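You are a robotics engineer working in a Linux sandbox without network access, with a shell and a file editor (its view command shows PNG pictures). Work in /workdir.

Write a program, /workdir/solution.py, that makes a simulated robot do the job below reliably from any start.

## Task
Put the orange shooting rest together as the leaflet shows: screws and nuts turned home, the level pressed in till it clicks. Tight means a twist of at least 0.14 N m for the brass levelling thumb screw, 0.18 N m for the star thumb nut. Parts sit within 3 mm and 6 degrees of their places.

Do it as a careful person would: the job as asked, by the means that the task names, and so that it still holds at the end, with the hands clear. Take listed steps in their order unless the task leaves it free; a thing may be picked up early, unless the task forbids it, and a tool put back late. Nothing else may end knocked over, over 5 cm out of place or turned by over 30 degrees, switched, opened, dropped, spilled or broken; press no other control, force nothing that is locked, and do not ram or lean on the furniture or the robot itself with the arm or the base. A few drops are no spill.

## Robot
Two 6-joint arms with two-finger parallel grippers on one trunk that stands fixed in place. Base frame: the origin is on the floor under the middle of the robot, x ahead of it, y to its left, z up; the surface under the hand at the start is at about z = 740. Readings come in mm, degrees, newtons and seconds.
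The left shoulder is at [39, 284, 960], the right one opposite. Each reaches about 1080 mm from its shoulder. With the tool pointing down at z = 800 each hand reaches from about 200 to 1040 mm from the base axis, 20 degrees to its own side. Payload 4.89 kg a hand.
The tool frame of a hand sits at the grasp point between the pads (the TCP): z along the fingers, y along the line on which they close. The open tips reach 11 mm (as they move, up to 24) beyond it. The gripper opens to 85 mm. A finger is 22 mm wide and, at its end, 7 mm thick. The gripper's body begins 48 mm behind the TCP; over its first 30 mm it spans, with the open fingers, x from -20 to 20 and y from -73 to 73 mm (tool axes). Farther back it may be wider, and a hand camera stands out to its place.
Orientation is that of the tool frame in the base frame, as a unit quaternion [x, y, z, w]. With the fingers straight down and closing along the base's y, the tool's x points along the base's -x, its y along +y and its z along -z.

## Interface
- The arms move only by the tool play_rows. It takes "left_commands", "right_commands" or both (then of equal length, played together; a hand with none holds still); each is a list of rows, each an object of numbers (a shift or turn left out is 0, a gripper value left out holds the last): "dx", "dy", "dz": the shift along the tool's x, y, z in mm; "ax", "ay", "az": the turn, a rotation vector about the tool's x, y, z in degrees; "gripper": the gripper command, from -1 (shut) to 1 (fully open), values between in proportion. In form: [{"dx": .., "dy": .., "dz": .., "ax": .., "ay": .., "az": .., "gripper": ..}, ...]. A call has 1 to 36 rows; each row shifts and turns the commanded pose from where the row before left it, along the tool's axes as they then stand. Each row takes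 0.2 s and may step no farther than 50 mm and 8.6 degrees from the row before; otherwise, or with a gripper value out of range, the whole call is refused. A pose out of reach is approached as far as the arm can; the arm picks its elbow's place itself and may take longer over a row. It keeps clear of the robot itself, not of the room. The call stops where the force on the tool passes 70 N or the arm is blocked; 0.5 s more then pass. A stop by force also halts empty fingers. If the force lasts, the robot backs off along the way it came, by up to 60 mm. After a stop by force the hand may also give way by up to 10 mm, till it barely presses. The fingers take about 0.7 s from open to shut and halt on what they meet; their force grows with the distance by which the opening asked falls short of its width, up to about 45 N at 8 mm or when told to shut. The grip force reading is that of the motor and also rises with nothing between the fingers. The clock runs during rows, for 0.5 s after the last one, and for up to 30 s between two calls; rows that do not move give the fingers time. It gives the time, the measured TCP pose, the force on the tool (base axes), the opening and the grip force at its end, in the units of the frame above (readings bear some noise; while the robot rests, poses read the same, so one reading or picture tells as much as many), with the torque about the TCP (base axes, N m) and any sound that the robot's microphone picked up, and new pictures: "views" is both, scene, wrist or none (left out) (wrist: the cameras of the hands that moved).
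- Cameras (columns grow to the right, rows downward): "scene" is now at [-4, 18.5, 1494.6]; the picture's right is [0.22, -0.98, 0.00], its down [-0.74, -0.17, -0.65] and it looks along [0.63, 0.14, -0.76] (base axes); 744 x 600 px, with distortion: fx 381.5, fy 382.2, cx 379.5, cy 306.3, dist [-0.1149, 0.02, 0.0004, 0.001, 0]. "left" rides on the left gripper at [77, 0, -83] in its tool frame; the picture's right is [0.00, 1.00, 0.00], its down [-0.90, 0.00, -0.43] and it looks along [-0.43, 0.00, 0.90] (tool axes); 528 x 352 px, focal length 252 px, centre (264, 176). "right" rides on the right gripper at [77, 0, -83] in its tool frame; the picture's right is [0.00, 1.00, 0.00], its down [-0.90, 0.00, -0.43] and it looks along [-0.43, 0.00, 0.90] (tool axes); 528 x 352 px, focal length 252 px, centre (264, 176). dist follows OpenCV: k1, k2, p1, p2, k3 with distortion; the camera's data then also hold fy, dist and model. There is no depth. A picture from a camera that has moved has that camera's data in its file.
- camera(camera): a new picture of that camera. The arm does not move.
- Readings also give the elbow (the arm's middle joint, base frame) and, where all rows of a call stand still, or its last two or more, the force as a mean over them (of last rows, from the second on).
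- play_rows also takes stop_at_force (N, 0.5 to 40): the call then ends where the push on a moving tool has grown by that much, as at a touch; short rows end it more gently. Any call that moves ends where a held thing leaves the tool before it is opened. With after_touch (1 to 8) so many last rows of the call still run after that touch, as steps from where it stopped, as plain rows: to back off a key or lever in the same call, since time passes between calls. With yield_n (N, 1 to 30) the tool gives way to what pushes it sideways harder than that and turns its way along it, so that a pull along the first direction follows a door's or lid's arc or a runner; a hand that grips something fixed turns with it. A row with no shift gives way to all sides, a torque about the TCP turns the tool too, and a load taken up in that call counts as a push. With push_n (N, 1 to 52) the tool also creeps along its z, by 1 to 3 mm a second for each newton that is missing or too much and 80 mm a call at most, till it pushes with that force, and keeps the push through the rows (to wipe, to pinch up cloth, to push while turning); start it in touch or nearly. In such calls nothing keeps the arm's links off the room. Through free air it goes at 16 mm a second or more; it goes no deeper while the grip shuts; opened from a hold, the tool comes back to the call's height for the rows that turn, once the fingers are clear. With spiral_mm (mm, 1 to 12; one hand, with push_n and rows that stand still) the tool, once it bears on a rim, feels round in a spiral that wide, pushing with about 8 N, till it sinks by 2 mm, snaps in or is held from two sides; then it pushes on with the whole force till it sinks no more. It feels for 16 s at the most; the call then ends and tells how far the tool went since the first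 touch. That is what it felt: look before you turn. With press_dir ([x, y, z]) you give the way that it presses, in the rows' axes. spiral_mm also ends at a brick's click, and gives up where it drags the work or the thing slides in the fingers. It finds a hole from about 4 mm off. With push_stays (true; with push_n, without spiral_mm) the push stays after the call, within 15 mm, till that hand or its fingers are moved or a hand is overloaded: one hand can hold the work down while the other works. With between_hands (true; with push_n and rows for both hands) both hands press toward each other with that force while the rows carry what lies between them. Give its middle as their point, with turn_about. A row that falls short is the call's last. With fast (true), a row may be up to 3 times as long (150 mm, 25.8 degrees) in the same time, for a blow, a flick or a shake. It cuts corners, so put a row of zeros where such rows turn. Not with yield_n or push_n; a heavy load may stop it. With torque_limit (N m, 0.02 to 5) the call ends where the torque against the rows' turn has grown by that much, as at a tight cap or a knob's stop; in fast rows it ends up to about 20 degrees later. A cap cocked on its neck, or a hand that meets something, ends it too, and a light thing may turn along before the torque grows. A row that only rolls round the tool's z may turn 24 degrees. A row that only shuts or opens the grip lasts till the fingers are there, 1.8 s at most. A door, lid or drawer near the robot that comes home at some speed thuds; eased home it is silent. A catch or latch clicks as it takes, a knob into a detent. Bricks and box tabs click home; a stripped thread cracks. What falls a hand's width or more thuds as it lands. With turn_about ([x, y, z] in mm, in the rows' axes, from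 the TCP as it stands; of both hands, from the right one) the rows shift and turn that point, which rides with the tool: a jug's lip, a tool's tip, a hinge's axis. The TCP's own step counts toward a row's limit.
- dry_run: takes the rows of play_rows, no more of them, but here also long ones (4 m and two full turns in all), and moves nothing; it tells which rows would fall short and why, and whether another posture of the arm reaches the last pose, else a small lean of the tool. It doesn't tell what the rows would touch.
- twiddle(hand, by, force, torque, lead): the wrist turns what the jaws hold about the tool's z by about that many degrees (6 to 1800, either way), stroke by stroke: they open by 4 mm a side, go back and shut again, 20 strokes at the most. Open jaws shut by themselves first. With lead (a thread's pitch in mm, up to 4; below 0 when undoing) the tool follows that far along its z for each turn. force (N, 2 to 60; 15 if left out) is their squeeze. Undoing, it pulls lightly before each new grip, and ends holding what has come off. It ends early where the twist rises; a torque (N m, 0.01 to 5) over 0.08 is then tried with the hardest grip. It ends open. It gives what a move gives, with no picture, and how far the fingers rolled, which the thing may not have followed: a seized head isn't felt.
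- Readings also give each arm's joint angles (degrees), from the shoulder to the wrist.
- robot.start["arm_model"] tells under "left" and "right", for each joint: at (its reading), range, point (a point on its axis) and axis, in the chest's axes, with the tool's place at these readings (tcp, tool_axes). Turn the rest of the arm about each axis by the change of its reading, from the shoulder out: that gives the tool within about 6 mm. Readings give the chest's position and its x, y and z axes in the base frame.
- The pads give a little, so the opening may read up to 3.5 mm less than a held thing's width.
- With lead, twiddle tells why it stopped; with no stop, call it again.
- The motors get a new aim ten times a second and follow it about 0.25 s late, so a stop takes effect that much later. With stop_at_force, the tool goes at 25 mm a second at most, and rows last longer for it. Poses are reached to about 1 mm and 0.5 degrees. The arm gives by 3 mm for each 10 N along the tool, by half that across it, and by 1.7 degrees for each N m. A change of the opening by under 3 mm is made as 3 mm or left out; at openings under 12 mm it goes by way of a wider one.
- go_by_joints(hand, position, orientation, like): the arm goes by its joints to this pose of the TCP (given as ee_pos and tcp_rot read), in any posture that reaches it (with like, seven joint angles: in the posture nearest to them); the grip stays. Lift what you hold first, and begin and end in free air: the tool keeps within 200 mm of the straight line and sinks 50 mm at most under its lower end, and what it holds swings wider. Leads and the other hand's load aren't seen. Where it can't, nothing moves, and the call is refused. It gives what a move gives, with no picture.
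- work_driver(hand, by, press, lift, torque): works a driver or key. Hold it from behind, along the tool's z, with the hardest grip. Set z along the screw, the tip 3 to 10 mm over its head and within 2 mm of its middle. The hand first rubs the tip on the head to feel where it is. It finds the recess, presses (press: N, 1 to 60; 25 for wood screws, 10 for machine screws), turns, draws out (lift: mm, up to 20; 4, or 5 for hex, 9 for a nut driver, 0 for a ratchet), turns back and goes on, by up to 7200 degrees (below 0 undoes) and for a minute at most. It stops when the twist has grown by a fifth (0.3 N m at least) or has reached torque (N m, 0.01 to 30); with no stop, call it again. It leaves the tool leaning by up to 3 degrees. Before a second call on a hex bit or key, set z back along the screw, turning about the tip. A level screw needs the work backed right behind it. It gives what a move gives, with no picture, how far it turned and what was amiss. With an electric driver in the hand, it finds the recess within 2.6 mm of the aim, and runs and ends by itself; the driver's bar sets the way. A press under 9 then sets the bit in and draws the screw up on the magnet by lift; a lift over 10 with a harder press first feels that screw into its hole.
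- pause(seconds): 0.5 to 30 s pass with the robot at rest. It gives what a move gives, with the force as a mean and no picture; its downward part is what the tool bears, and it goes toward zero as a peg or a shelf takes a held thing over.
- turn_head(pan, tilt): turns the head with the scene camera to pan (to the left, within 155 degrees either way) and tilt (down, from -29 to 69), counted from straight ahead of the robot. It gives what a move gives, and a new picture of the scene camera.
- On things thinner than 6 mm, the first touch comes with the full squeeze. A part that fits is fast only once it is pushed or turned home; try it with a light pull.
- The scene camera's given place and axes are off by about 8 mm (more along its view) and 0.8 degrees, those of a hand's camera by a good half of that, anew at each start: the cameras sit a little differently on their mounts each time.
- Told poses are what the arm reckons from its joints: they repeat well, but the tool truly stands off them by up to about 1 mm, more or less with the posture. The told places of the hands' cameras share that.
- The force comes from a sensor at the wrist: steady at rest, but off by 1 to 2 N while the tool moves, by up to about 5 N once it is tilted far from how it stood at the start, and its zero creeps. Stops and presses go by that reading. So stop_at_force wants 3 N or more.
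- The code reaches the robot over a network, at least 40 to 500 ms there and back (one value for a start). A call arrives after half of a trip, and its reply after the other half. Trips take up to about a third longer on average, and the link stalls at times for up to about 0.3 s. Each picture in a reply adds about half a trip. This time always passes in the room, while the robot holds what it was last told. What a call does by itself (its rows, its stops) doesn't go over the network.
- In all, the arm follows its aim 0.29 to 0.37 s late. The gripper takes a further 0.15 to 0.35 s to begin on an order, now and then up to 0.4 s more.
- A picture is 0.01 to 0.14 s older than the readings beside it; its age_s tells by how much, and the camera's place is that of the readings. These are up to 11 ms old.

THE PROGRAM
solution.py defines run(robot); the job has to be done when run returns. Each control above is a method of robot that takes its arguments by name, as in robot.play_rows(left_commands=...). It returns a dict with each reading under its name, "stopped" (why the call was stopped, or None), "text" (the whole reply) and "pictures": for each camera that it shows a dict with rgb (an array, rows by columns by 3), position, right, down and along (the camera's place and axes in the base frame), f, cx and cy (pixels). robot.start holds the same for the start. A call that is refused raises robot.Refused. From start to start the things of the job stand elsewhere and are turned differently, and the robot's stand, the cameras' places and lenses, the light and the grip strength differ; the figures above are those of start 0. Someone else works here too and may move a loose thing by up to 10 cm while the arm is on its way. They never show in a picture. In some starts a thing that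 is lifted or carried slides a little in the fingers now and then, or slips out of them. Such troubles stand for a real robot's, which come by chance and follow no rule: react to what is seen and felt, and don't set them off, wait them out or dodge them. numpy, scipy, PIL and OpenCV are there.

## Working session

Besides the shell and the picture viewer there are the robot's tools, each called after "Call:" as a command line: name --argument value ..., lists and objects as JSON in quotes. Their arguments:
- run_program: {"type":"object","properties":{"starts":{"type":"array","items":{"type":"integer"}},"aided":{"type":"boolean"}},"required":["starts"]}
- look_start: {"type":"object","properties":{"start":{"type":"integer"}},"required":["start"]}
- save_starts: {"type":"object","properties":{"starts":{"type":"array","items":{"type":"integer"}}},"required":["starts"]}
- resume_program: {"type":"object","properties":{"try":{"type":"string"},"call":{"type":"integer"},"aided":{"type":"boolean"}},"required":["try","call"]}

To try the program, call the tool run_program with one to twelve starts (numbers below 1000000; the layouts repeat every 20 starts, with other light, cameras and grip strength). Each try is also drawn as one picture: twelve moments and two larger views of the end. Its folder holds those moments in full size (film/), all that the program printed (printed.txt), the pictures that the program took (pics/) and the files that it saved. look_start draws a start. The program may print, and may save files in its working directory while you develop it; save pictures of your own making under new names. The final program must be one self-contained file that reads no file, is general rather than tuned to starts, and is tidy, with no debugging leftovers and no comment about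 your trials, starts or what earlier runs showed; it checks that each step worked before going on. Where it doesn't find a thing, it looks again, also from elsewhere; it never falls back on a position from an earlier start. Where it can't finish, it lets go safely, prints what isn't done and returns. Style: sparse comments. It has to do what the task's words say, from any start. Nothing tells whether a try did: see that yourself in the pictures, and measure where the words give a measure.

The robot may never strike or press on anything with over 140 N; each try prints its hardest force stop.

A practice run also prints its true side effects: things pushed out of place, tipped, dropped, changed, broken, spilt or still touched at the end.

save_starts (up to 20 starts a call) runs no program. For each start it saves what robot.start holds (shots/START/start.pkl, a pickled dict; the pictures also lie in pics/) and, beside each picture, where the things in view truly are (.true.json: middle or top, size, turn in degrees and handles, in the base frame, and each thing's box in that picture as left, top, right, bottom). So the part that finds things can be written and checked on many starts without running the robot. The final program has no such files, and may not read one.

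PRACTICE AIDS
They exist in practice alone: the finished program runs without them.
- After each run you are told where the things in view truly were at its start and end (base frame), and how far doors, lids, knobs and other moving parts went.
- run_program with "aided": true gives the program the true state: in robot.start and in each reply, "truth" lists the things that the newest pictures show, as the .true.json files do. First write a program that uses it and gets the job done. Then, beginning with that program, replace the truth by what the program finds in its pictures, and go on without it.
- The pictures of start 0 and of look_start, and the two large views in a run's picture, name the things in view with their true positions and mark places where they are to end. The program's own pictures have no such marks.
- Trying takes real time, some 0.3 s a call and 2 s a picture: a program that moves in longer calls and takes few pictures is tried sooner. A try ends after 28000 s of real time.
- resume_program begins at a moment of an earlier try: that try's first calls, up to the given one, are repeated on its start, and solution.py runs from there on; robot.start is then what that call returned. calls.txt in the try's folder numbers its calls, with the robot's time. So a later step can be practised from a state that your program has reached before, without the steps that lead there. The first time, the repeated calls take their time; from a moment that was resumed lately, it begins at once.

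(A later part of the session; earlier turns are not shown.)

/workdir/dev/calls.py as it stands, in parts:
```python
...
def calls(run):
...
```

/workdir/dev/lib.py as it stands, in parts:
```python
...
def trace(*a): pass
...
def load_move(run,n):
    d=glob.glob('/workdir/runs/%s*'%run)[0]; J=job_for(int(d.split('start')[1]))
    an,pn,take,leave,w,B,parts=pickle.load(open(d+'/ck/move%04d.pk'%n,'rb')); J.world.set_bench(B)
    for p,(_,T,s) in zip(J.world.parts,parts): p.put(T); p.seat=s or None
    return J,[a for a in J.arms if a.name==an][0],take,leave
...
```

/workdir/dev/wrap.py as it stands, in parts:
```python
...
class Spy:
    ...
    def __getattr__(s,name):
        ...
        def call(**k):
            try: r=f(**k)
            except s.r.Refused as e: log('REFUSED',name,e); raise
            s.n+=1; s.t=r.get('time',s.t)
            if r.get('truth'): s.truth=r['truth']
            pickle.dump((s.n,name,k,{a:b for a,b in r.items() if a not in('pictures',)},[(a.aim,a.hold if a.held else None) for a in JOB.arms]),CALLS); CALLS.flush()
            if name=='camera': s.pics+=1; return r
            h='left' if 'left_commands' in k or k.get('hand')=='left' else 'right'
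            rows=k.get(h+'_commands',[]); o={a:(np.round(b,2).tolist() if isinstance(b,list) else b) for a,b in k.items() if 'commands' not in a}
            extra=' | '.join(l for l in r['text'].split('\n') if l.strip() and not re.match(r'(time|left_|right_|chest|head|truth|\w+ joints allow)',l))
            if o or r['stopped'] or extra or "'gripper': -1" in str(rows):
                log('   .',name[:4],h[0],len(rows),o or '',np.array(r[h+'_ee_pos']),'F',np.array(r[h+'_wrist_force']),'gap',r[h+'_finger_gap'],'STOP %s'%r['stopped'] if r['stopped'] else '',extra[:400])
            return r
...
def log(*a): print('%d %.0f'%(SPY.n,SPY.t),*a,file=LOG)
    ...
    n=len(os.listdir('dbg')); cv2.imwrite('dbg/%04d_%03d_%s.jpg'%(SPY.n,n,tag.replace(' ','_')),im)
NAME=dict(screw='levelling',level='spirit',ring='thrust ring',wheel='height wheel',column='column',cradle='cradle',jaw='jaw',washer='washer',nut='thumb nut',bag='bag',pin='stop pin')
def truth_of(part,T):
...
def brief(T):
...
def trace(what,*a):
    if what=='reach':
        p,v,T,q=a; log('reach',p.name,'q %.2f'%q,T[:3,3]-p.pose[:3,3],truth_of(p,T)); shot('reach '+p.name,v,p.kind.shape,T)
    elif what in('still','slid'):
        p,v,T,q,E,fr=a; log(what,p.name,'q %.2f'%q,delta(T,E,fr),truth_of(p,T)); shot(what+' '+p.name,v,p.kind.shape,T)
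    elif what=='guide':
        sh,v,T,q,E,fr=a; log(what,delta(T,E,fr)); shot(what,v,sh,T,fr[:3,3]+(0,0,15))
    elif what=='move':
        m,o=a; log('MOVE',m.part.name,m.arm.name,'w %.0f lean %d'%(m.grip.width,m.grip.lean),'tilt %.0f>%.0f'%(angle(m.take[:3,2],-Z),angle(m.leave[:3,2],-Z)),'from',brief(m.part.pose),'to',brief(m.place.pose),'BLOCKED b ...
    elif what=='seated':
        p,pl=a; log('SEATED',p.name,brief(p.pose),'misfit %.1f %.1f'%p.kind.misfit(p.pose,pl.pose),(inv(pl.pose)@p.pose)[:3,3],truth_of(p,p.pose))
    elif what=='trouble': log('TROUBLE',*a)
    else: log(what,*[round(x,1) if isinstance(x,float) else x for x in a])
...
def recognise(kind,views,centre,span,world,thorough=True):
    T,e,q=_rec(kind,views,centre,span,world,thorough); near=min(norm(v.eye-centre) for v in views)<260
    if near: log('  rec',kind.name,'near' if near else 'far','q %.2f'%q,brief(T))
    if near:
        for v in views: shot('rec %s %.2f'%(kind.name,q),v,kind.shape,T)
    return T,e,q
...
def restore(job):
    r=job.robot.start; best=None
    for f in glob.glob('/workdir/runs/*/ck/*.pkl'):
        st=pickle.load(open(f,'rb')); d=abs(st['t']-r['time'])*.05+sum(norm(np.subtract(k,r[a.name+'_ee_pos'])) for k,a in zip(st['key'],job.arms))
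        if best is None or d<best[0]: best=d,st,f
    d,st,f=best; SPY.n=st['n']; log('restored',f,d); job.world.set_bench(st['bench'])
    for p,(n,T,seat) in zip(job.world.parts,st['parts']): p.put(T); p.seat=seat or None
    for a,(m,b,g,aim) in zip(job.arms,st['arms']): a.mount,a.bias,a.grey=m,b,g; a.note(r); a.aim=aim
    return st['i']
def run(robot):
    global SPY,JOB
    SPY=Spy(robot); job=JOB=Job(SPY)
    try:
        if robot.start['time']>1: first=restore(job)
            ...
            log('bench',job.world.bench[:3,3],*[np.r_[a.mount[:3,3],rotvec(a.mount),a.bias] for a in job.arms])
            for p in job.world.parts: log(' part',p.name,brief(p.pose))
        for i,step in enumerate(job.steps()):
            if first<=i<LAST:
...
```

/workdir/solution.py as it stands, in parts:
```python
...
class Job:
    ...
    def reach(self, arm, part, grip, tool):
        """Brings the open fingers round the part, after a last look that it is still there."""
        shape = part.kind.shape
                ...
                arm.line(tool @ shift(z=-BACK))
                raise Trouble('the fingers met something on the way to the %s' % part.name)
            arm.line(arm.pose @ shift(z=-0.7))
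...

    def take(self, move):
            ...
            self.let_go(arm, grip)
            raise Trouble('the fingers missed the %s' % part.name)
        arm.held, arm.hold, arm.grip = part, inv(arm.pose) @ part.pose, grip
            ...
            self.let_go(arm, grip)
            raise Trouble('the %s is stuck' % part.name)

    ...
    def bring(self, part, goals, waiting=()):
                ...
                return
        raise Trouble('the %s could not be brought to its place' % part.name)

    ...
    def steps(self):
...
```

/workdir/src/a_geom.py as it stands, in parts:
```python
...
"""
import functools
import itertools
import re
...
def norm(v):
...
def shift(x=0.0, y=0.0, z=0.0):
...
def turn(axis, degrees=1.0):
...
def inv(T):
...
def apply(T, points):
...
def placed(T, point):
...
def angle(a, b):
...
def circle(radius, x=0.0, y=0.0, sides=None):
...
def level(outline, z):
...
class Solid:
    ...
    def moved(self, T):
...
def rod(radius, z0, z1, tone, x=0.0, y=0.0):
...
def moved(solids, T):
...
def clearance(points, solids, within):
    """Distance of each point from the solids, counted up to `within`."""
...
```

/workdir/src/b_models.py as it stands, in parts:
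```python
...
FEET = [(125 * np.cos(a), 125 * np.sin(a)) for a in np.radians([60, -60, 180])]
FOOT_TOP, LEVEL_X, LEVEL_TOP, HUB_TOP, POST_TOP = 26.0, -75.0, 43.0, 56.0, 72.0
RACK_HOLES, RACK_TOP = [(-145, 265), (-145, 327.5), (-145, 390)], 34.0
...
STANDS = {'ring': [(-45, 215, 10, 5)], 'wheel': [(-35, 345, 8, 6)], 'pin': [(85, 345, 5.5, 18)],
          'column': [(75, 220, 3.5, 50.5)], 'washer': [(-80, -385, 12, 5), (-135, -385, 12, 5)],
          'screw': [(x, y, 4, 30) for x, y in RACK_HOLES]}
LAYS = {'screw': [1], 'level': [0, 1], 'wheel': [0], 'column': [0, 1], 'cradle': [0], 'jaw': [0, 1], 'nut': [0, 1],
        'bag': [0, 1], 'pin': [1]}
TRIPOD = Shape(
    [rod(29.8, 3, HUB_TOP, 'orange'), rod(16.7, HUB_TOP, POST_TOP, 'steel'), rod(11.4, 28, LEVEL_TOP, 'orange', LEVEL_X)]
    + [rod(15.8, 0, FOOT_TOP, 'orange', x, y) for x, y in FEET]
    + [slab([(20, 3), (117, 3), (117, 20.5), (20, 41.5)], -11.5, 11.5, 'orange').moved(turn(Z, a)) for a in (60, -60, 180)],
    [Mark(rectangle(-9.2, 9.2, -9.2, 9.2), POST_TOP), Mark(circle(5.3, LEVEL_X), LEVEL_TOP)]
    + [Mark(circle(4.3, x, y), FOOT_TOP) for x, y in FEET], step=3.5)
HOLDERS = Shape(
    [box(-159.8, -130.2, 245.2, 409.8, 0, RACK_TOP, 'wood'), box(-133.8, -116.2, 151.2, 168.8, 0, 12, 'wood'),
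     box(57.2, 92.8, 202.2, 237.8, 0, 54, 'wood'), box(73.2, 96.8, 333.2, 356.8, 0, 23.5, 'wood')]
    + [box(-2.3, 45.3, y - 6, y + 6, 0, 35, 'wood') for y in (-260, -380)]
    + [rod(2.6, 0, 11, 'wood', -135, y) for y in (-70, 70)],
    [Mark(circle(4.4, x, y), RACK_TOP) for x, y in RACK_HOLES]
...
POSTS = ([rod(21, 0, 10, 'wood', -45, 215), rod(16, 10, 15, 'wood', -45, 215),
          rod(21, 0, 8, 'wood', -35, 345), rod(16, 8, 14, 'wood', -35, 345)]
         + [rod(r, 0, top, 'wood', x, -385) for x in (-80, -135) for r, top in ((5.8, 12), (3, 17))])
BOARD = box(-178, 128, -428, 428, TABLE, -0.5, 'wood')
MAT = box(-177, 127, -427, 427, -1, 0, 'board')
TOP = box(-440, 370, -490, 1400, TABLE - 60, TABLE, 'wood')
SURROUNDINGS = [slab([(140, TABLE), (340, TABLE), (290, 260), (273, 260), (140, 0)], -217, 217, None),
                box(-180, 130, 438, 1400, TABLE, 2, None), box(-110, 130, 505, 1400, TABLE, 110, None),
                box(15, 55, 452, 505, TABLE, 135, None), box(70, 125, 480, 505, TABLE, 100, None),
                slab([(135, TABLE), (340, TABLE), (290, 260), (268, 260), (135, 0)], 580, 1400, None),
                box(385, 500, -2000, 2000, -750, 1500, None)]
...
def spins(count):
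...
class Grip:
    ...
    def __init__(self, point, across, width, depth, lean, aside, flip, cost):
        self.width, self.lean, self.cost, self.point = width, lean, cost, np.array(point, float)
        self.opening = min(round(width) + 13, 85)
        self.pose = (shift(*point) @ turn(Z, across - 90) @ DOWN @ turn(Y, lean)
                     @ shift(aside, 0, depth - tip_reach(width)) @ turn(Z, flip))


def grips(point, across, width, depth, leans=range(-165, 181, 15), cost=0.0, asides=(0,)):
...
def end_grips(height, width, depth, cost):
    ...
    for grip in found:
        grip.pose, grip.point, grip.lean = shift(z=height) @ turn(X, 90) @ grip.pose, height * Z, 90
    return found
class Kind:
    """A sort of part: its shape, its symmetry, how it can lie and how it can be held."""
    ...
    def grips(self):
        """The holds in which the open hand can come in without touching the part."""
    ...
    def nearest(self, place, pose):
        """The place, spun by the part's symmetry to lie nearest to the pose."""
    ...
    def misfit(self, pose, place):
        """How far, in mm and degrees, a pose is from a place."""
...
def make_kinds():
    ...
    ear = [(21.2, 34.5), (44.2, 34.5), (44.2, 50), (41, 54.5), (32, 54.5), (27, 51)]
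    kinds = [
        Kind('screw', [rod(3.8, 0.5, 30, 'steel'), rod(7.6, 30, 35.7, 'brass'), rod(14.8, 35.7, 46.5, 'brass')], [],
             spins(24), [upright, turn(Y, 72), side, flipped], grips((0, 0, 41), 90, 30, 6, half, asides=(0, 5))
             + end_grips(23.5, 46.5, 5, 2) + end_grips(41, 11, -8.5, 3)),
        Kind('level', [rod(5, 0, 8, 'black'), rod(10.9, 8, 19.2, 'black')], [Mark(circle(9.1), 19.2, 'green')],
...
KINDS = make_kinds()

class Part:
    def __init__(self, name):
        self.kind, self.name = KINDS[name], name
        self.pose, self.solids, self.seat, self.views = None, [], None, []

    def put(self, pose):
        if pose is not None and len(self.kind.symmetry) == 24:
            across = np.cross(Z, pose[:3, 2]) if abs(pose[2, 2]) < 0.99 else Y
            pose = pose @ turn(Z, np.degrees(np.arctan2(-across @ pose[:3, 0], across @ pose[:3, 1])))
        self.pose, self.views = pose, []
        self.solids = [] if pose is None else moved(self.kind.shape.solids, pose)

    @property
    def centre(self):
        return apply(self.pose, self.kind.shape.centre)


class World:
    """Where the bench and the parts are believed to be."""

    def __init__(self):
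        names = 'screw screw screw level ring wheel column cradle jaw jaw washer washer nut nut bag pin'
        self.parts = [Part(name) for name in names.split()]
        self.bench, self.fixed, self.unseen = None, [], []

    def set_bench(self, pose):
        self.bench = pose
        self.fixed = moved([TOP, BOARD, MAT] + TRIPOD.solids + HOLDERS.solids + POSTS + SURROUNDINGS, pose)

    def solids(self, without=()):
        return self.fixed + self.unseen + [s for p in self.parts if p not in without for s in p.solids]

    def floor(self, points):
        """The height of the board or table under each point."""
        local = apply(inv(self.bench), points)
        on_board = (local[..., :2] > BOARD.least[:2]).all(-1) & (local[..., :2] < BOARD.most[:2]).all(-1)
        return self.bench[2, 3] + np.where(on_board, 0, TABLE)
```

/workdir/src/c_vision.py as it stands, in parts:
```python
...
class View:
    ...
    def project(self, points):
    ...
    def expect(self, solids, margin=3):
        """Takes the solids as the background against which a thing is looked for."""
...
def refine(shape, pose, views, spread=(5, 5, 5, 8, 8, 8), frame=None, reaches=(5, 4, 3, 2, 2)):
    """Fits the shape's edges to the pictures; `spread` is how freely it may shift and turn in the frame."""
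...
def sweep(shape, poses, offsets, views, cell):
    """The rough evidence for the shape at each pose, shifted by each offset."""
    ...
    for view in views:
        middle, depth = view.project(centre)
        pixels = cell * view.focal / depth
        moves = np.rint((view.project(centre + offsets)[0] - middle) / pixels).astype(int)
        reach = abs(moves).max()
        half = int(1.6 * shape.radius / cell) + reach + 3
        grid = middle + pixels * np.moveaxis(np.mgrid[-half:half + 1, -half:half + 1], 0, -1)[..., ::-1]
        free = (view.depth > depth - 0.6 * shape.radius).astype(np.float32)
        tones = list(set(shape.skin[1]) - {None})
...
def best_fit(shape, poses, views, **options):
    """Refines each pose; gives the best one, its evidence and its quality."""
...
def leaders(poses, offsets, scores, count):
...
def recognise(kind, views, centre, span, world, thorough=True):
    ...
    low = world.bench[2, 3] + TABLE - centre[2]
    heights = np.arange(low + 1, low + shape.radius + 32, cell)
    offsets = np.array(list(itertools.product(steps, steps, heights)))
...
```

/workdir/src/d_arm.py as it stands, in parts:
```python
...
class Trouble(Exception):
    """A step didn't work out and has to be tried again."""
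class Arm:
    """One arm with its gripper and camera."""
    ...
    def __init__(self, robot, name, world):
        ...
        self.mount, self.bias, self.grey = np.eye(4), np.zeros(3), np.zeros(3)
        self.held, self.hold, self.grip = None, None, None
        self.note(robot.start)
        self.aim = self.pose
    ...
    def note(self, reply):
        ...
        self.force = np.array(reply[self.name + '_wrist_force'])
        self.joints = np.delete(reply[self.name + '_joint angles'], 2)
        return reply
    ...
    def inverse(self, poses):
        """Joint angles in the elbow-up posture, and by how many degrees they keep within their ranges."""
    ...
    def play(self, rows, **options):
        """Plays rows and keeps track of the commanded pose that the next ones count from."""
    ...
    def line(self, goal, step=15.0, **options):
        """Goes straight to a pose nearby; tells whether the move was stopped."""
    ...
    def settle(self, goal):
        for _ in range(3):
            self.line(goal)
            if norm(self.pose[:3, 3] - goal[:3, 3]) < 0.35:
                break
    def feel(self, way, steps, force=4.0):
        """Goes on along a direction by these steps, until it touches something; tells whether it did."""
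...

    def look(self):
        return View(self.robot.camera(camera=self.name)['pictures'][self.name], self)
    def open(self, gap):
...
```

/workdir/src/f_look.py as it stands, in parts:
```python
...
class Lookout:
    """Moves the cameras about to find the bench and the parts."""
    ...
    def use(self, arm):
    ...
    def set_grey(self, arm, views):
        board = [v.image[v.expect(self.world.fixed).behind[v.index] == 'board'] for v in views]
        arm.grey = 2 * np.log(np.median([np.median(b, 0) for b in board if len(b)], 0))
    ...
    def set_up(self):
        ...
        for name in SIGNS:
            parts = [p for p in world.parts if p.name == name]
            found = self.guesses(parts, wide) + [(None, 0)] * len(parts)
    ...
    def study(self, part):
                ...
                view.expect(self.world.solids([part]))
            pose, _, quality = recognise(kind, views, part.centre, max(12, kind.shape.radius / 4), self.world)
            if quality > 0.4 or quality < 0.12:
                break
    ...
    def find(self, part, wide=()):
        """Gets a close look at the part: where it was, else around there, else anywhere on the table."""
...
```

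View /workdir/pics/a.png

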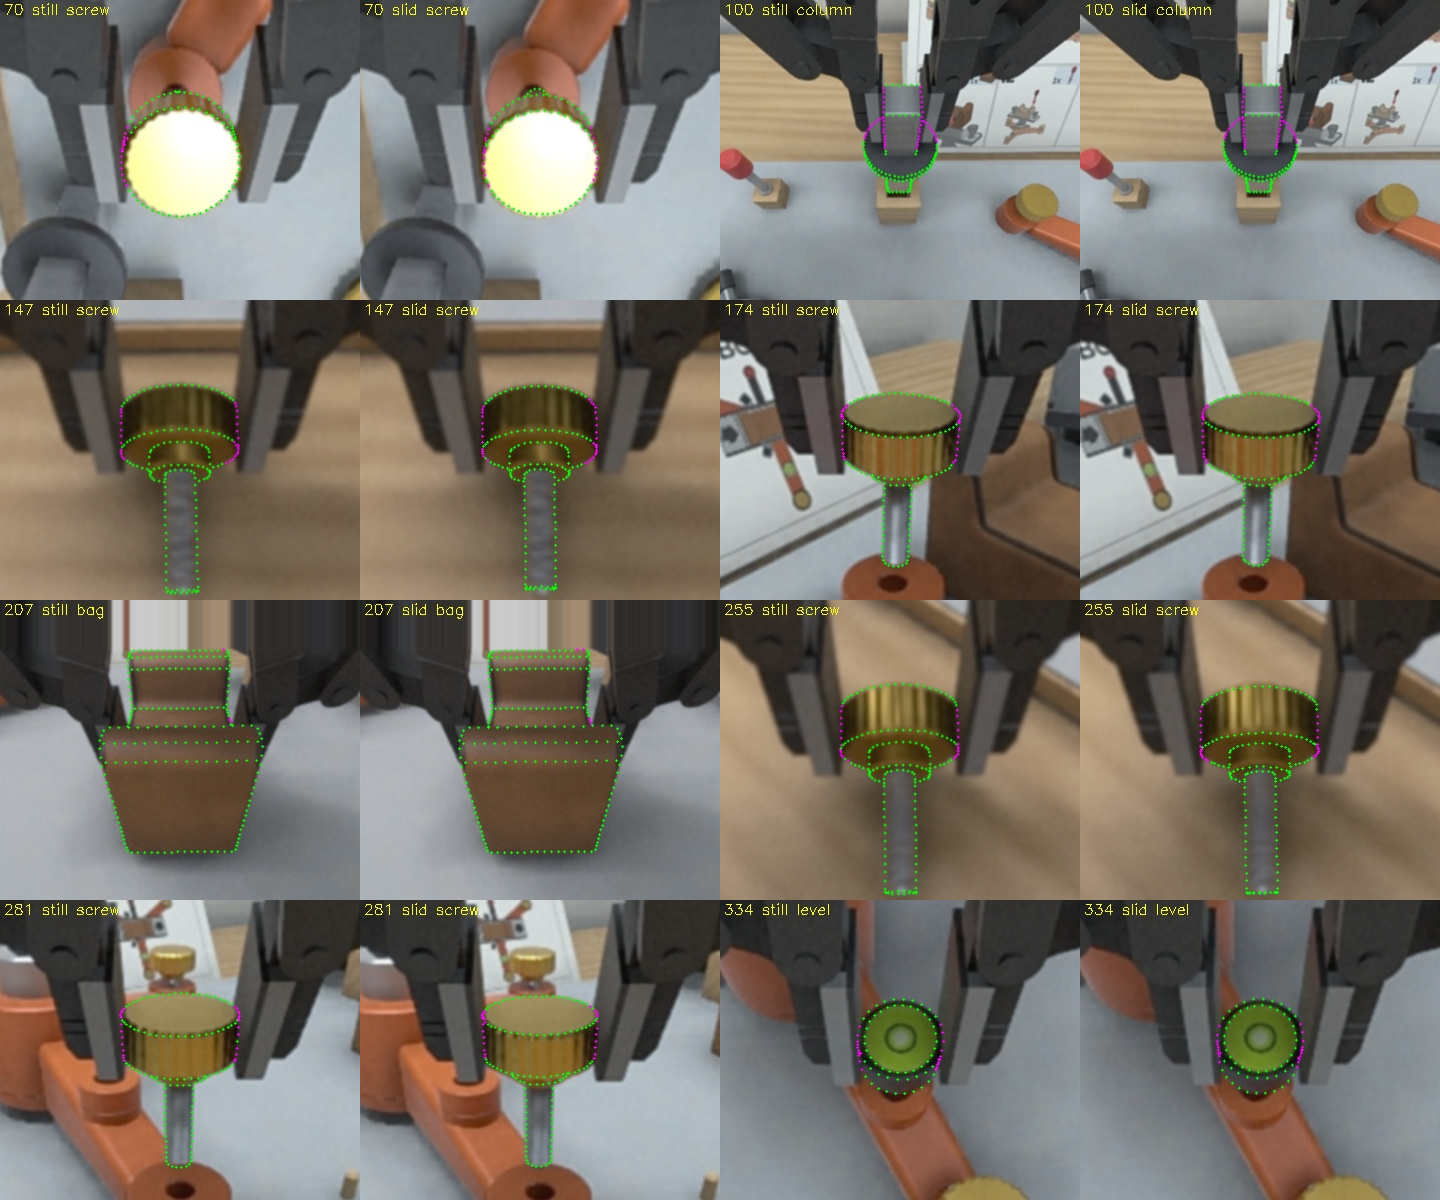

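```bash
cd /workdir/dev && python - <<'EOF'
from calls import *
for n,name,k,r,st in calls('013'):
    if n in(119,340,339): print({a:b for a,b in r.items() if not a.startswith(('left','right','chest','truth','text'))})
EOF
cd /workdir && python - <<'EOF'
p='/workdir/src/b_models.py'; s=open(p).read()
s=s.replace("FOOT_TOP, LEVEL_X, LEVEL_TOP, HUB_TOP, POST_TOP = 26.0, -75.0, 43.0, 56.0, 72.0","FOOT_TOP, LEVEL_X, LEVEL_TOP, HUB_TOP, POST_TOP = 26.0, -75.0, 43.5, 56.0, 72.0")
s=s.replace("""    kinds = [
""","""    kinds = [
        Kind('base', TRIPOD.solids, TRIPOD.marks, spins(1), [upright], []),
        Kind('holders', HOLDERS.solids, HOLDERS.marks, spins(1), [upright], []),
""")
s=s.replace("rod(14.8, 35.7, 46.5, 'brass')","rod(14.45, 35.7, 46.5, 'brass')")
a=s.index('class Part:'); b=s.index('    def floor(self')
s=s[:a]+'''class Part:
    def __init__(self, name, fast=False):
        self.kind, self.name, self.fast = KINDS[name], name, fast
        self.pose, self.solids, self.views, self.riders = None, [], [], []

    def put(self, pose):
        """Sets the pose; whatever sits on the part goes along."""
        for rider in self.riders:
            rider.put(pose @ inv(self.pose) @ rider.pose)
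        if pose is not None and len(self.kind.symmetry) == 24:
            across = np.cross(Z, pose[:3, 2]) if abs(pose[2, 2]) < 0.99 else Y
            pose = pose @ turn(Z, np.degrees(np.arctan2(-across @ pose[:3, 0], across @ pose[:3, 1])))
        self.pose, self.views = pose, []
        self.solids = [] if pose is None else moved(self.kind.shape.solids, pose)

    @property
    def centre(self):
        return apply(self.pose, self.kind.shape.centre)


class World:
    """Where the bench and the parts are believed to be."""

    def __init__(self):
        names = 'screw screw screw level ring wheel column cradle jaw jaw washer washer nut nut bag pin'
        self.base, self.holders = Part('base', True), Part('holders', True)
        self.parts = [self.base, self.holders] + [Part(name) for name in names.split()]
        self.bench, self.fixed, self.unseen = None, [], []

    def set_bench(self, pose):
        self.bench, self.fixed = pose, moved([TOP, BOARD, MAT] + POSTS + SURROUNDINGS, pose)
        self.base.put(pose)
        self.holders.put(pose)

    def named(self, name):
        return [part for part in self.parts if part.name == name]

    def solids(self, without=()):
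        return self.fixed + self.unseen + [s for p in self.parts if p not in without for s in p.solids]

'''+s[b:]
open(p,'w').write(s)

p='/workdir/src/c_vision.py'; s=open(p).read()
s=s.replace("""        middle, depth = view.project(centre)
        pixels = cell * view.focal / depth
        moves = np.rint((view.project(centre + offsets)[0] - middle) / pixels).astype(int)
        reach = abs(moves).max()
""","""        middle, depth = view.project(centre)
        pixels = cell * view.focal / depth
        moves = np.rint((view.project(centre + offsets)[0] - middle) / pixels).astype(int)
        reach = abs(moves).max()
        if depth < 60 or reach > 80:
            continue
""")
s=s.replace("heights = np.arange(low + 1, low + shape.radius + 32, cell)","heights = np.arange(max(low + 1, -45), max(low + shape.radius + 32, 14), cell)")
open(p,'w').write(s)

p='/workdir/src/d_arm.py'; s=open(p).read()
s=s.replace("""        self.held, self.hold, self.grip = None, None, None
""","""        self.held, self.hold, self.grip, self.sounds = None, None, None, []
""")
s=s.replace("""        self.joints = np.delete(""","""        self.sounds += re.findall('heard: (.*)', reply['text'])
        self.joints = np.delete(""")
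open(p,'w').write(s)

p='/workdir/src/f_look.py'; s=open(p).read()
s=s.replace("board = [v.image[v.expect(self.world.fixed).behind[v.index] == 'board'] for v in views]","solids = self.world.fixed + self.world.base.solids + self.world.holders.solids\n        board = [v.image[v.expect(solids).behind[v.index] == 'board'] for v in views]")
s=s.replace("parts = [p for p in world.parts if p.name == name]","parts = world.named(name)")
s=s.replace("""            pose, _, quality = recognise(kind, views, part.centre, max(12, kind.shape.radius / 4), self.world)
""","""            anew = recognise(kind, views, part.centre, max(12, kind.shape.radius / 4), self.world)
            kept = best_fit(kind.shape, [part.pose], views, spread=(2, 2, 2, 0.7, 0.7, 2))
            trace('kept', part, views, kept, anew)
            pose, _, quality = kept if kept[1] > anew[1] - 0.06 * abs(anew[1]) else anew
""")
open(p,'w').write(s)
EOF
cat > /workdir/src/e_plan.py <<'EOF'


# ---------------------------------------------------------------- planning the grips

BACK = 45.0
BLOCKED = 25.0


class Place:
    """Where a part can be put, counted from the part it goes on, if any.

    It enters the place `depth` above it and is let go up to `drop` above it.
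    A part that has to be turned there must be held along its axis.
    """

    def __init__(self, local, parent=None, depth=0.0, drop=0.0, price=0.0, turned=False):
        self.local, self.parent, self.depth, self.drop, self.price, self.turned = local, parent, depth, drop, price, turned

    @property
    def pose(self):
        return self.parent.pose @ self.local if self.parent else self.local


def lift_height(part, pose, world, room):
    """How far the part has to rise from a pose to have this much room all round."""
    solids, points = world.solids([part]), apply(pose, part.kind.points)
    heights = np.arange(0, 130, 4.0)
    clear = clearance(points + heights[:, None, None] * Z, solids, room + 1).min(1) >= room
    return heights[np.argmax(clear)] if clear.any() else 60.0


def ways_in(tools, rise):
    """The poses that the tool passes on its way in and out."""
    return [tools, tools @ shift(z=-18), tools @ shift(z=-BACK), shift(z=rise / 2) @ tools, shift(z=rise) @ tools]


def hand_room(arm, tools, grip, rise, turned, solids):
    passed = ways_in(tools, rise) + [tools @ turn(Z, a) for a in range(20, 360, 20) if turned]
    return np.min([arm.room(tools, grip.width, solids, 6)] + [arm.room(T, grip.opening, solids, 6) for T in passed], 0)


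def grip_costs(arm, part, place, world, grips):
    """For each grip of the part at this place, its cost and the tool pose that goes with it."""
    pose = shift(z=place.drop) @ place.pose
    rise = lift_height(part, pose, world, 8)
    fast = world.solids([p for p in world.parts if p is part or not p.fast])
    loose = [s for p in world.parts if p is not part and not p.fast for s in p.solids]
    tools = pose @ part.kind.spins[:, None] @ np.array([g.pose for g in grips])
    tilt = angle(tools[..., :3, 2], -Z)
    costs = np.where((tilt < 67) & [g.axial or not place.turned for g in grips],
                     [g.cost for g in grips] + (tilt / 40) ** 2 + 6 * tools[..., 2, 1] ** 2, np.inf)
    costs += max(0, -arm.side * pose[1, 3] - 60) / 60
    for failed in arm.failures:
        alike = np.sum(tools[..., :3, :3] * failed[:3, :3], (2, 3)) > 2.85
        costs += 6 * (alike & (norm(tools[..., :3, 3] - failed[:3, 3]) < 25))
    live = np.isfinite(costs)
    margin = np.min([arm.inverse(poses)[1] for poses in ways_in(tools[live], rise)], 0)
    roll = abs(arm.inverse(tools[live])[0][:, 5])
    costs[live] += np.where(margin > 0, np.maximum(0, 1 - margin / 15) ** 2 * 3 + (roll / 170) ** 2, np.inf)
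    best, chosen = np.full(len(grips), np.inf), tools[0].copy()
    widths = np.array([g.width for g in grips])
    while True:
        spin, least = costs.argmin(0), costs.min(0)
        pending = least < best - 0.3
        if not pending.any():
            return best, chosen
        for width in set(widths[pending]):
            g = np.nonzero(pending & (widths == width))[0]
            trial, grip, cost = tools[spin[g], g], grips[g[0]], least[g]
            cost[arm.room(trial, width, fast, 2) < 0.7] = np.inf
            for solids, needed, price in ((fast, 0.7, np.inf), (loose, 2, BLOCKED)):
                live = np.isfinite(cost)
                if live.any():
                    room = hand_room(arm, trial[live], grip, rise, place.turned, solids)
                    cost[live] += np.where(room < needed, price, np.maximum(0, 4 - room) / 4)
            better = cost < best[g]
            best[g[better]], chosen[g[better]] = cost[better], trial[better]
            costs[spin[g], g] = np.inf


def free_spots(part, world, wishes):
    """Clear places on the table or board, the nearest one to each wish."""
    spots = apply(world.bench, np.mgrid[-380:101:20, -420:421:20, :1].reshape(3, -1).T)
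    spots = spots[spots[:, 0] > 420]
    spots[:, 2] = world.floor(spots)
    ring = level(circle(part.kind.shape.radius + 14, sides=8), 0)
    even = np.ptp(world.floor(spots[:, None] + ring), axis=1) < 1
    things = world.solids([part])[3:]
    room = np.min([clearance(spots + (0, 0, z), things, 200) for z in (5, 18, 30, 50)], 0) - part.kind.shape.radius
    works = apply(world.base.pose, [(*foot, 0) for foot in FEET] + [(0, 0, 0)])
    room = np.minimum(room, norm((spots[:, None] - works)[..., :2]).min(1) - 85 - part.kind.shape.radius)
    cramped = np.where(even, 5 * np.maximum(0, 50 - room) + 100 * np.maximum(0, 12 - room), np.inf)
    return spots[sorted({np.argmin(cramped + norm((spots - wish)[:, :2])) for wish in wishes})]


def resting(kind, attitude, spot):
    pose = shift(*spot) @ placed(attitude, 0) @ shift(*-kind.shape.centre)
    return shift(z=spot[2] - apply(pose, kind.shape.corners)[:, 2].min()) @ pose


def stopovers(part, world, toward):
    """Places where the part can be set down for a new grip, or to be out of the way."""
    kind, places = part.kind, []
    others = [s for p in world.parts if p is not part and not p.fast for s in p.solids]
    for *point, depth in STANDS.get(part.name, []):
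        place = Place(shift(*point), world.holders, depth)
        if clearance(apply(shift(z=6) @ place.pose, kind.points), others, 5).min() > 2:
            places.append(place)
    middle = np.array([min(world.bench[0, 3] - 230, 520), 0, 0])
    for spot in free_spots(part, world, [part.centre, middle, (middle + toward) / 2]):
        for k in LAYS.get(part.name, []):
            yaws = range(0, 360 if k else max(360 // len(kind.symmetry), 45), 45)
            places += [Place(resting(kind, turn(Z, yaw) @ kind.rests[k], spot), price=2 + 2 * bool(k)) for yaw in yaws]
    return places


class Reach:
    """How well each arm, with each grip, can get at a part in a place."""

    def __init__(self, arms, part, place, world, grips=None):
        self.arms, self.part, self.place, self.grips = arms, part, place, grips or part.kind.grips
        self.costs, self.tools = map(np.array, zip(*[grip_costs(arm, part, place, world, self.grips) for arm in arms]))

    def hop(self, other):
        return (self.costs + other.costs).min() + other.place.price + 5


class Move:
    """Taking a part in one place and putting it in another, with one grip."""

    def __init__(self, start, end, total=0.0):
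        if not np.isfinite(start.hop(end) + total):
            raise Trouble('there is no way to grip the %s' % start.part.name)
        a, g = np.unravel_index(np.argmin(start.costs + end.costs), end.costs.shape)
        self.arm, self.part, self.grip, self.place, self.total = start.arms[a], start.part, start.grips[g], end.place, total
        self.take, self.leave = start.tools[a, g], end.tools[a, g]


def plan(arms, part, goals, world):
    """The next move toward one of the goals."""
    start, ends = Reach(arms, part, Place(part.pose), world), [Reach(arms, part, goal, world) for goal in goals]
    ways, stops = [(start.hop(end), end) for end in ends], []
    if min(way[0] for way in ways) > 14 and np.isfinite(start.costs).any() and len(goals) == 1:
        for place in stopovers(part, world, goals[0].pose[:3, 3]):
            if place.price and min(way[0] for way in ways) < 22:
                break
            stops.append(Reach(arms, part, place, world))
            ways.append((start.hop(stops[-1]) + stops[-1].hop(ends[0]), stops[-1]))
        ways += [(start.hop(a) + a.hop(b) + b.hop(ends[0]), a) for a, b in itertools.permutations(stops, 2)]
    total, end = min(ways, key=lambda way: way[0])
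    return Move(start, end, total)
EOF
python - <<'EOF'
p='/workdir/src/b_models.py'; s=open(p).read()
s=s.replace("""        self.opening = min(round(width) + 13, 85)
""","""        self.opening, self.axial = min(round(width) + 13, 85), lean == 0 and point[2] > 20
""")
s=s.replace("grip.pose, grip.point, grip.lean = shift(z=height) @ turn(X, 90) @ grip.pose, height * Z, 90","grip.pose, grip.point = shift(z=height) @ turn(X, 90) @ grip.pose, height * Z")
open(p,'w').write(s)
EOF
cat > /workdir/src/g_job.py <<'EOF'


# ---------------------------------------------------------------- the job

STUDS = [shift(0, 68 * side) @ turn(Z, -90 * side) for side in (1, -1)]
# The leaflet's steps: the part, what it goes on, its seats there, and how high above them it enters and is let go.
STEPS = [
    ('screw', 'base', [shift(x, y, 1) for x, y in FEET], 25, 7.5),
    ('level', 'base', [shift(LEVEL_X, 0, 36)], 7.5, 2.5),
    ('ring', 'base', [shift(z=HUB_TOP)], 16, 1),
    ('wheel', 'base', [shift(z=60)], 12, 0),
    ('column', 'base', [shift(z=23.5)], 50.5, 0),
    ('cradle', 'column', [shift(z=63.5)], 30, 0),
    ('jaw', 'cradle', [shift(z=38) @ stud for stud in STUDS], 20, 0),
    ('washer', 'cradle', [shift(z=41.4) @ stud for stud in STUDS], 16.6, 5.6),
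    ('nut', 'cradle', [shift(z=44.4) @ stud for stud in STUDS], 13.6, 6),
    ('bag', 'cradle', [shift(z=38) @ turn(Z, 90)], 28, 0),
    ('pin', 'cradle', [shift(75.4, 0, 37.8)], 18, 0),
]
# The pitch of each thread, and the twist in N m to which it is turned home.
THREADS = {'screw': (1.25, 0.2), 'nut': (1.0, 0.25)}


class Job:
    def __init__(self, robot):
        self.robot, self.world = robot, World()
        self.arms = [Arm(robot, name, self.world) for name in ('left', 'right')]
        self.lookout = Lookout(robot, self.world, self.arms)
        self.seats = [(name, Place(local, self.world.named(parent)[0], depth, drop, turned=name == 'nut'))
                      for name, parent, places, depth, drop in STEPS for local in places]

    def reach(self, move):
        """Brings the open fingers round the part, after a last look that it is still there."""
        arm, part, shape = self.lookout.use(move.arm), move.part, move.part.kind.shape
        arm.failures.append(move.take)
        arm.open(move.grip.opening)
        arm.travel(move.take @ shift(z=-BACK))
        view = arm.look().expect(self.world.solids([part]))
        pose, _, quality = best_fit(shape, [part.pose], [view], spread=(3, 3, 0.5, 1, 1, 2))
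        trace('reach', part, view, pose, quality)
        if quality < 0.2 or part.kind.misfit(pose, part.pose)[0] > 3:
            raise Trouble('the %s is not where it was' % part.name)
        tilt = 0.05 if move.place.turned and move.take is move.leave else 1
        pose = refine(shape, part.pose, part.views + [view], spread=(1, 1, 1, tilt, tilt, 2), reaches=(3, 2))
        tool = pose @ inv(part.pose) @ move.take
        part.put(pose)
        arm.settle(tool @ shift(z=5 - BACK))
        if not arm.feel(tool[:3, 2], [3] * 6 + [2] * 7 + [1] * 8):
            arm.settle(tool)
        elif (tool[:3, 3] - arm.pose[:3, 3]) @ tool[:3, 2] < 3:
            arm.line(arm.pose @ shift(z=-0.7))
        else:
            arm.line(tool @ shift(z=-BACK))
            raise Trouble('the fingers met something on the way to the %s' % part.name)
        arm.held, arm.hold, arm.grip = part, inv(arm.pose) @ part.pose, move.grip

    def take(self, move):
        arm, part, width = move.arm, move.part, move.grip.width
        self.reach(move)
        rise = lift_height(part, part.pose, self.world, 8)
        if width > 10:
            arm.open(width + 3)
        arm.open(0)
        if not max(width - 4, width / 3) < arm.gap < width + 3:
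            self.let_go(arm)
            raise Trouble('the fingers missed the %s' % part.name)
        if arm.feel(Z, [1.5] * 4 + [4] * int(rise / 4), 20) and arm.gap > width / 3:
            self.let_go(arm)
            raise Trouble('the %s is stuck' % part.name)
        arm.failures.pop()

    def let_go(self, arm):
        arm.held.put(arm.pose @ arm.hold)
        arm.held = None
        arm.open(arm.grip.opening)
        arm.line(arm.aim @ shift(z=-BACK), 8)

    def check_hold(self, arm, view):
        """Finds how the part now sits between the pads; tells whether it has slid."""
        part, shape = arm.held, arm.held.kind.shape
        view.expect(self.world.solids([part]))
        expected = arm.pose @ arm.hold
        frame = placed(arm.pose, apply(expected, arm.grip.point))
        still = best_fit(shape, [expected], [view], spread=(0.4, 0.3, 0.4, 0.5, 0.7, 0.5), frame=frame, reaches=(3, 2, 2))
        poses = np.array([frame @ turn(Y, a) @ inv(frame) @ expected for a in range(-30, 31, 5)])
        offsets = np.mgrid[-12:13:1.5, :1, -9:16:1.5].reshape(3, -1).T @ frame[:3, :3].T
        starts = [still[0]] + leaders(poses, offsets, sweep(shape, poses, offsets, [view], 1.5), 4)
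        free = best_fit(shape, starts, [view], spread=(3, 0.5, 3, 2, 6, 2), frame=frame, reaches=(4, 3, 2, 2))
        trace('still', part, view, still[0], still[2], expected, frame)
        trace('slid', part, view, free[0], free[2], expected, frame)
        slid = free[2] > still[2] + 0.12
        pose, _, quality = free if slid else still
        if quality < 0.12:
            raise Trouble('the %s sits badly in the fingers' % part.name)
        arm.hold = inv(arm.pose) @ pose
        part.put(pose)
        return slid

    def align(self, parent, views, point):
        """Corrects the pose of the part that something goes on."""
        solids, tilt = self.world.solids(), 0.05 if parent in (self.world.base, self.world.holders) else 0.4
        pose = refine(parent.kind.shape, parent.pose, [v.expect(solids) for v in views],
                      (1.5, 1.5, 0.3, tilt, tilt, 0.6), shift(*point), (6, 4, 3, 2, 2))
        trace('guide', parent.kind.shape, views[-1], pose, 0, parent.pose, shift(*point))
        parent.put(pose)

    def rethink(self, arm, places):
        """The best of these places for the part as it is held now, and the tool's pose there."""
        grip = copy.copy(arm.grip)
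        grip.pose = inv(arm.hold)
        grip.axial = grip.axial and angle(grip.pose[:3, 2], -Z) < 6 and norm(grip.pose[:2, 3]) < 4
        best = min((Reach([arm], arm.held, place, self.world, [grip]) for place in places),
                   key=lambda r: r.costs.min() + r.place.price)
        if best.costs.min() >= BLOCKED:
            raise Trouble('the %s cannot be put there as it is held' % arm.held.name)
        return best.place, best.tools[0, 0]

    def leave(self, arm, place, tool, checked=True):
        """Carries the held part to a place and lowers it into it, by feel."""
        part = arm.held

        def above(height):
            return shift(z=height) @ part.kind.nearest(place.pose, tool @ arm.hold) @ inv(arm.hold)

        def height():
            return (arm.pose @ arm.hold)[2, 3] - place.pose[2, 3]

        arm.failures.append(tool)
        hover = max(place.depth + 8, lift_height(part, place.pose, self.world, 6))
        arm.travel(above(hover))
        for _ in range(4 * checked):
            view = arm.look()
            if not self.check_hold(arm, view):
                break
            tool = self.rethink(arm, [place])[1]
            arm.feel(Z, [3] * 3)
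            arm.travel(above(hover))
        if place.parent and checked:
            self.align(place.parent, [view], place.pose[:3, 3])
        arm.settle(above(place.depth + 3))
        arm.feel(-Z, [0.7] * 9 + [1.2] * int(place.depth / 1.2 + 10))
        trace('height', height(), place.drop, place.depth)
        if place.depth and height() > max(place.depth - 3, place.drop + 2):
            arm.push(8, spiral_mm=4)
            trace('height', height())
        if place.depth and place.drop + 2 < height() < place.depth - 1.5:
            arm.push(7, yield_n=2)
            trace('height', height())
        if place.depth and height() > max(place.depth - 1.5, place.drop + 2):
            arm.line(above(hover), 5)
            raise Trouble('the %s did not go in' % part.name)
        arm.failures.pop()

    def recover(self):
        """Leaves both hands empty; a part that is still held is set down."""
        for arm in self.arms:
            if not arm.held:
                continue
            part = arm.held
            part.put(arm.pose @ arm.hold)
            if not arm.grip.width / 3 < arm.gap:
                arm.held = None
                part.put(resting(part.kind, part.pose, placed(part.pose, (*part.centre[:2], self.world.floor(part.centre)))[:3, 3]))
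                continue
            spots = free_spots(part, self.world, [part.centre])
            anyhow = [Place(resting(part.kind, turn(Z, yaw) @ part.pose, spots[0]), price=9) for yaw in range(0, 360, 45)]
            for places in (stopovers(part, self.world, part.centre), anyhow):
                try:
                    self.leave(arm, *self.rethink(arm, places + anyhow), checked=False)
                    break
                except Trouble as trouble:
                    trace('trouble', trouble)
            else:
                arm.feel(-Z, [2] * 150)
            self.let_go(arm)

    def in_the_way(self, move):
        for other in self.world.parts:
            if other is not move.part and not other.fast and other.solids:
                ends = (move.take, False), (move.leave, move.place.turned)
                if min(hand_room(move.arm, tool[None], move.grip, 40, turned, other.solids) for tool, turned in ends) < 2:
                    return other
        return None

    def clear_for(self, move, waiting):
        """Puts aside a loose part that hinders the move; tells whether there was one."""
        other = self.in_the_way(move)
        trace('move', move, other)
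        if other is None or other in waiting:
            return False
        if not other.views:
            self.lookout.find(other)
        if self.in_the_way(move) is other:
            places = [p for p in stopovers(other, self.world, other.centre) if norm(p.pose[:3, 3] - other.pose[:3, 3]) > 40]
            self.bring(other, places, [*waiting, move.part])
        return True

    def bring(self, part, goals, waiting=()):
        """Brings the part to one of the goals, with new grips on the way if need be. It ends still held."""
        for _ in range(8):
            if not part.views:
                self.lookout.find(part)
            move = plan(self.arms, part, goals, self.world)
            if not self.clear_for(move, waiting):
                self.take(move)
                self.leave(move.arm, move.place, move.leave)
                if move.place in goals and not waiting:
                    return move.arm
                self.let_go(move.arm)
                if move.place in goals:
                    return None
        raise Trouble('the %s could not be brought to its place' % part.name)

    def grip_axially(self, part, seat):
        """Gets the fingers round a part that stands in its seat, ready to turn it."""
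        views = part.views
        part.put(placed(seat.pose, part.centre) @ shift(*-part.kind.shape.centre))
        part.views = views
        for _ in range(5):
            reach = Reach(self.arms, part, Place(part.pose, turned=True), self.world)
            move = Move(reach, reach)
            move.leave = move.take
            if not self.clear_for(move, ()):
                self.reach(move)
                move.arm.failures.pop()
                return move.arm
        raise Trouble('there is no room to turn the %s' % part.name)

    def turn_home(self, arm, seat):
        part = arm.held
        pitch, torque = THREADS[part.name]
        start, travel = arm.pose, (arm.pose @ arm.hold)[2, 3] - seat.pose[2, 3]
        rolled, tight = 0, False
        while not tight and rolled < 360 * (travel / pitch + 4):
            reply = arm.twiddle(by=720, force=20, torque=torque, lead=pitch)
            rolled += max(reply['fingers rolled'], 90)
            tight = 'torque asked' in (reply['stopped'] or '')
            sunk = min(travel, pitch * rolled / 360)
            if not tight and start[2, 3] - sunk < arm.pose[2, 3] - 1:
                arm.line(placed(arm.pose, start[:3, 3] - sunk * Z))
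        arm.hold = inv(arm.pose) @ seat.pose
        self.let_go(arm)
        trace('turned', rolled, travel, tight)
        return tight

    def press_home(self, arm):
        """Presses on the level, and tells whether it clicked."""
        for force in (35, 50):
            if not any('snap' in sound or 'click' in sound for sound in arm.sounds):
                arm.push(force, 10)
        arm.line(shift(z=0.3 * max(0, arm.force[2]) - 5) @ arm.pose if False else arm.pose)
        return any('snap' in sound or 'click' in sound for sound in arm.sounds)

    def sits(self, part, seat, slack=0.0):
        """Whether the part is seen to sit in its seat, or no more than `slack` above it."""
        if not part.views:
            self.lookout.find(part)
            if norm(part.pose[:3, 3] - seat.pose[:3, 3]) < 30:
                self.align(seat.parent, part.views, seat.pose[:3, 3])
                for view in part.views:
                    view.expect(self.world.solids([part]))
                trace('seated', part, seat)
        raised = shift(z=np.clip(part.pose[2, 3] - seat.pose[2, 3], 0, slack)) @ seat.pose
        distance, turned = part.kind.misfit(part.pose, raised)
        if part.name == 'nut':
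            turned = angle(part.pose[:3, 2], raised[:3, 2])
        return distance < 2.6 and turned < (9 if slack else 5.5)

    def fit(self, name, seat):
        """Does one step of the leaflet."""
        part = None
        for _ in range(10):
            try:
                part = part or self.choose(name, seat)
                arm, fast = None, name not in ('screw', 'nut', 'level')
                if not self.sits(part, seat, 0 if fast else seat.drop + 2):
                    for arm in self.arms:
                        arm.sounds = []
                    arm = self.bring(part, [seat])
                    if name == 'level':
                        fast = self.press_home(arm)
                    if name in THREADS and arm.grip.axial:
                        fast = self.turn_home(arm, seat)
                    else:
                        self.let_go(arm)
                elif name in THREADS:
                    fast = self.turn_home(self.grip_axially(part, seat), seat)
                if fast and self.sits(part, seat):
                    part.put(part.kind.nearest(part.pose, seat.pose))
                    part.fast = True
                    seat.parent.riders.append(part)
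                    return
            except Trouble as trouble:
                trace('trouble', trouble)
                self.recover()
                for other in self.world.parts:
                    other.views = []
        raise Trouble('the %s would not go into its place' % name)

    def choose(self, name, seat):
        """The loose part of this kind that is easiest to bring to the seat."""
        def effort(part):
            try:
                return np.inf if part.pose is None else plan(self.arms, part, [seat], self.world).total
            except Trouble:
                return np.inf

        loose = [p for p in self.world.named(name) if not p.fast]
        return min(loose, key=effort) if len(loose) > 1 else loose[0]
EOF
python - <<'EOF'
p='/workdir/src/a_geom.py'; s=open(p).read()
s=s.replace("import functools\n","import copy\nimport functools\n")
open(p,'w').write(s)
p='/workdir/src/g_job.py'; s=open(p).read()
s=s.replace("        arm.line(shift(z=0.3 * max(0, arm.force[2]) - 5) @ arm.pose if False else arm.pose)\n","")
open(p,'w').write(s)
p='/workdir/src/d_arm.py'; s=open(p).read()
s=s.replace('''    def look(self):''','''    def push(self, force, rows=2, **options):
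        """Bears straight down with this force."""
        return self.play([{}] * rows, push_n=force, press_dir=[float(k) for k in -Z @ self.aim[:3, :3]], **options)

    def twiddle(self, **options):
        self.note(self.robot.twiddle(hand=self.name, **options))
        self.aim = self.pose
        return self.reply

    def look(self):''')
s=s.replace("""        for _ in range(3):
            self.line(goal)
            if norm(self.pose[:3, 3] - goal[:3, 3]) < 0.35:""","""        for _ in range(3):
            self.line(goal)
            if norm(self.pose[:3, 3] - goal[:3, 3]) < 0.5:""")
open(p,'w').write(s)
p='/workdir/dev/wrap.py'; s=open(p).read()
s=s.replace("bool(p.seat)","p.fast")
s=s.replace("""    for p,(n,T,seat) in zip(job.world.parts,st['parts']): p.put(T); p.seat=seat or None
""","""    P=job.world.parts[-len(st['parts']):]
    for p,(n,T,seat) in zip(P,st['parts']): p.put(T); p.fast=seat
    for p in P:
        if p.fast and p.name not in('base','holders'): job.world.named([s[1] for s in STEPS if s[0]==p.name][0])[0].riders.append(p)
""")
s=s.replace("enumerate(job.steps())","enumerate(job.seats)")
s=s.replace("""    elif what=='trouble'""","""    elif what=='kept':
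        p,V,k,n=a; log('  study',p.name,'kept %.0f %.2f'%k[1:],brief(k[0]),'| anew %.0f %.2f'%n[1:],brief(n[0]),truth_of(p,k[0]))
    elif what=='trouble'""")
s=s.replace("    if near: log('  rec',kind.name,'near' if near else 'far','q %.2f'%q,brief(T))\n","")
s=s.replace("""'STOP %s'%r['stopped'] if r['stopped'] else '',extra[:400])""","""extra[:330])""")
s=s.replace("""            if o or r['stopped'] or extra""","""            extra=re.sub(r'stopped in row (\\d+) \\(\\w+ hand\\):',r'STOP\\1',extra).replace('the force on the tool changed by as much as was asked','touch'); extra=re.sub(r'; the commanded pose[^|]*','',extra)
            if o.get('stop_at_force') and not r['stopped']: return r
            if o or r['stopped'] or extra""")
s=s.replace("NAME=dict(","NAME=dict(base='xx',holders='xx',")
s=s.replace("            for p in job.world.parts: log(' part',p.name,brief(p.pose))\n","")
open(p,'w').write(s)
EOF
sed -i 's/p.seat=s or None/p.fast=s/' dev/lib.py; ./build.sh; ls runs/013*/ck
```

```text
{'stopped': 'the twist at the wrist rose to the torque asked for', 'time': 397.6, 'head pan, tilt': [1.0, 52.0], 'fingers rolled': 681.0, 'strokes': 7}
{'stopped': 'stopped in row 2 (left hand): it sank and bears again, or is held from two sides; the commanded pose is now the measured one', 'time': 1161.1, 'the left tool went since the first touch': [-0.7, -0.1, -5.2], 'head pan, tilt': [1.0, 52.0], 'stopped in row 2 (left hand)': 'it sank and bears again, or is held from two sides; the commanded pose is now the measured one'}
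{'stopped': None, 'time': 1163.9, 'head pan, tilt': [1.0, 52.0], 'heard': 'snap'}
built
0051.pkl
0127.pkl
0233.pkl
0315.pkl
move0055.pk
move0083.pk
move0087.pk
move0108.pk
move0131.pk
move0159.pk
move0188.pk
move0192.pk
move0214.pk
move0239.pk
move0267.pk
move0295.pk
move0319.pk
```

Call:
resume_program --try "013_start1" --call 315 --aided true

```text
start 1: the program crashed; ended at 2248 s after 642 calls; force stops 1, the hardest at 70 N; side effects: none; picture: runs/014_start1/film.png
truly, at the start (base frame, mm): brass thrust ring middle [580.0, 235.0, 764.0], turned -90.0 degrees; height wheel middle [590.0, 355.0, 767.0], turned -90.0 degrees; square column middle [726.0, 182.0, 799.0], turned -96.0 degrees; black bag cradle middle [694.0, -314.0, 782.0], turned 116.0 degrees; red tipped stop pin middle [710.0, 365.0, 798.0], turned -90.0 degrees; steel side jaw middle [413.0, -3.0, 760.0], turned 139.0 degrees; white nylon washer middle [545.0, -365.0, 765.0], turned -90.0 degrees; steel side jaw middle [454.0, -259.0, 766.0], turned 15.0 degrees; white nylon washer middle [490.0, -365.0, 765.0], turned -90.0 degrees; leather sand bag middle [656.0, -144.0, 780.0], turned 179.0 degrees; brass levelling thumb screw middle [418.0, 317.0, 751.0], turned -90.0 degrees; brass levelling thumb screw middle [413.0, 377.0, 751.0], turned -100.0 degrees; brass levelling thumb screw middle [447.0, 155.0, 756.0], turned 106.0 degrees; round spirit level middle [406.0, 206.0, 749.0], turned 158.0 degrees; star thumb nut middle [455.0, 197.0, 768.0], turned -93.0 degrees; star thumb nut middle [430.0, -135.0, 756.0], turned 169.0 degrees
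truly, at the end (base frame, mm): brass thrust ring middle [622.0, 20.0, 810.0], turned -146.0 degrees; height wheel middle [590.0, 355.0, 767.0], turned -90.0 degrees; square column middle [700.0, 240.0, 803.0], turned -90.0 degrees; black bag cradle middle [695.0, -314.0, 782.0], turned 116.0 degrees; red tipped stop pin middle [710.0, 365.0, 798.0], turned -90.0 degrees; steel side jaw middle [414.0, -1.0, 754.0], turned 139.0 degrees; white nylon washer middle [545.0, -365.0, 765.0], turned -90.0 degrees; steel side jaw middle [454.0, -259.0, 766.0], turned 15.0 degrees; white nylon washer middle [490.0, -365.0, 765.0], turned -90.0 degrees; leather sand bag middle [543.0, -180.0, 780.0], turned 180.0 degrees; brass levelling thumb screw middle [683.0, -89.0, 777.0], turned 156.0 degrees; brass levelling thumb screw middle [496.0, 21.0, 777.0], turned 146.0 degrees; brass levelling thumb screw middle [685.0, 128.0, 777.0], turned -1.0 degrees; round spirit level middle [546.0, 20.0, 798.0], turned 133.0 degrees; star thumb nut middle [455.0, 197.0, 768.0], turned -93.0 degrees; star thumb nut middle [430.0, -135.0, 756.0], turned 169.0 degrees
Traceback (most recent call last):
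  File "solution.py", line 1853, in run
    save(job,i); job.fit(*step)
                 ~~~~~~~^^^^^^^
  File "solution.py", line 1743, in fit
    raise Trouble('the %s would not go into its place' % name)
<run_path>.Trouble: the ring would not go into its place
```

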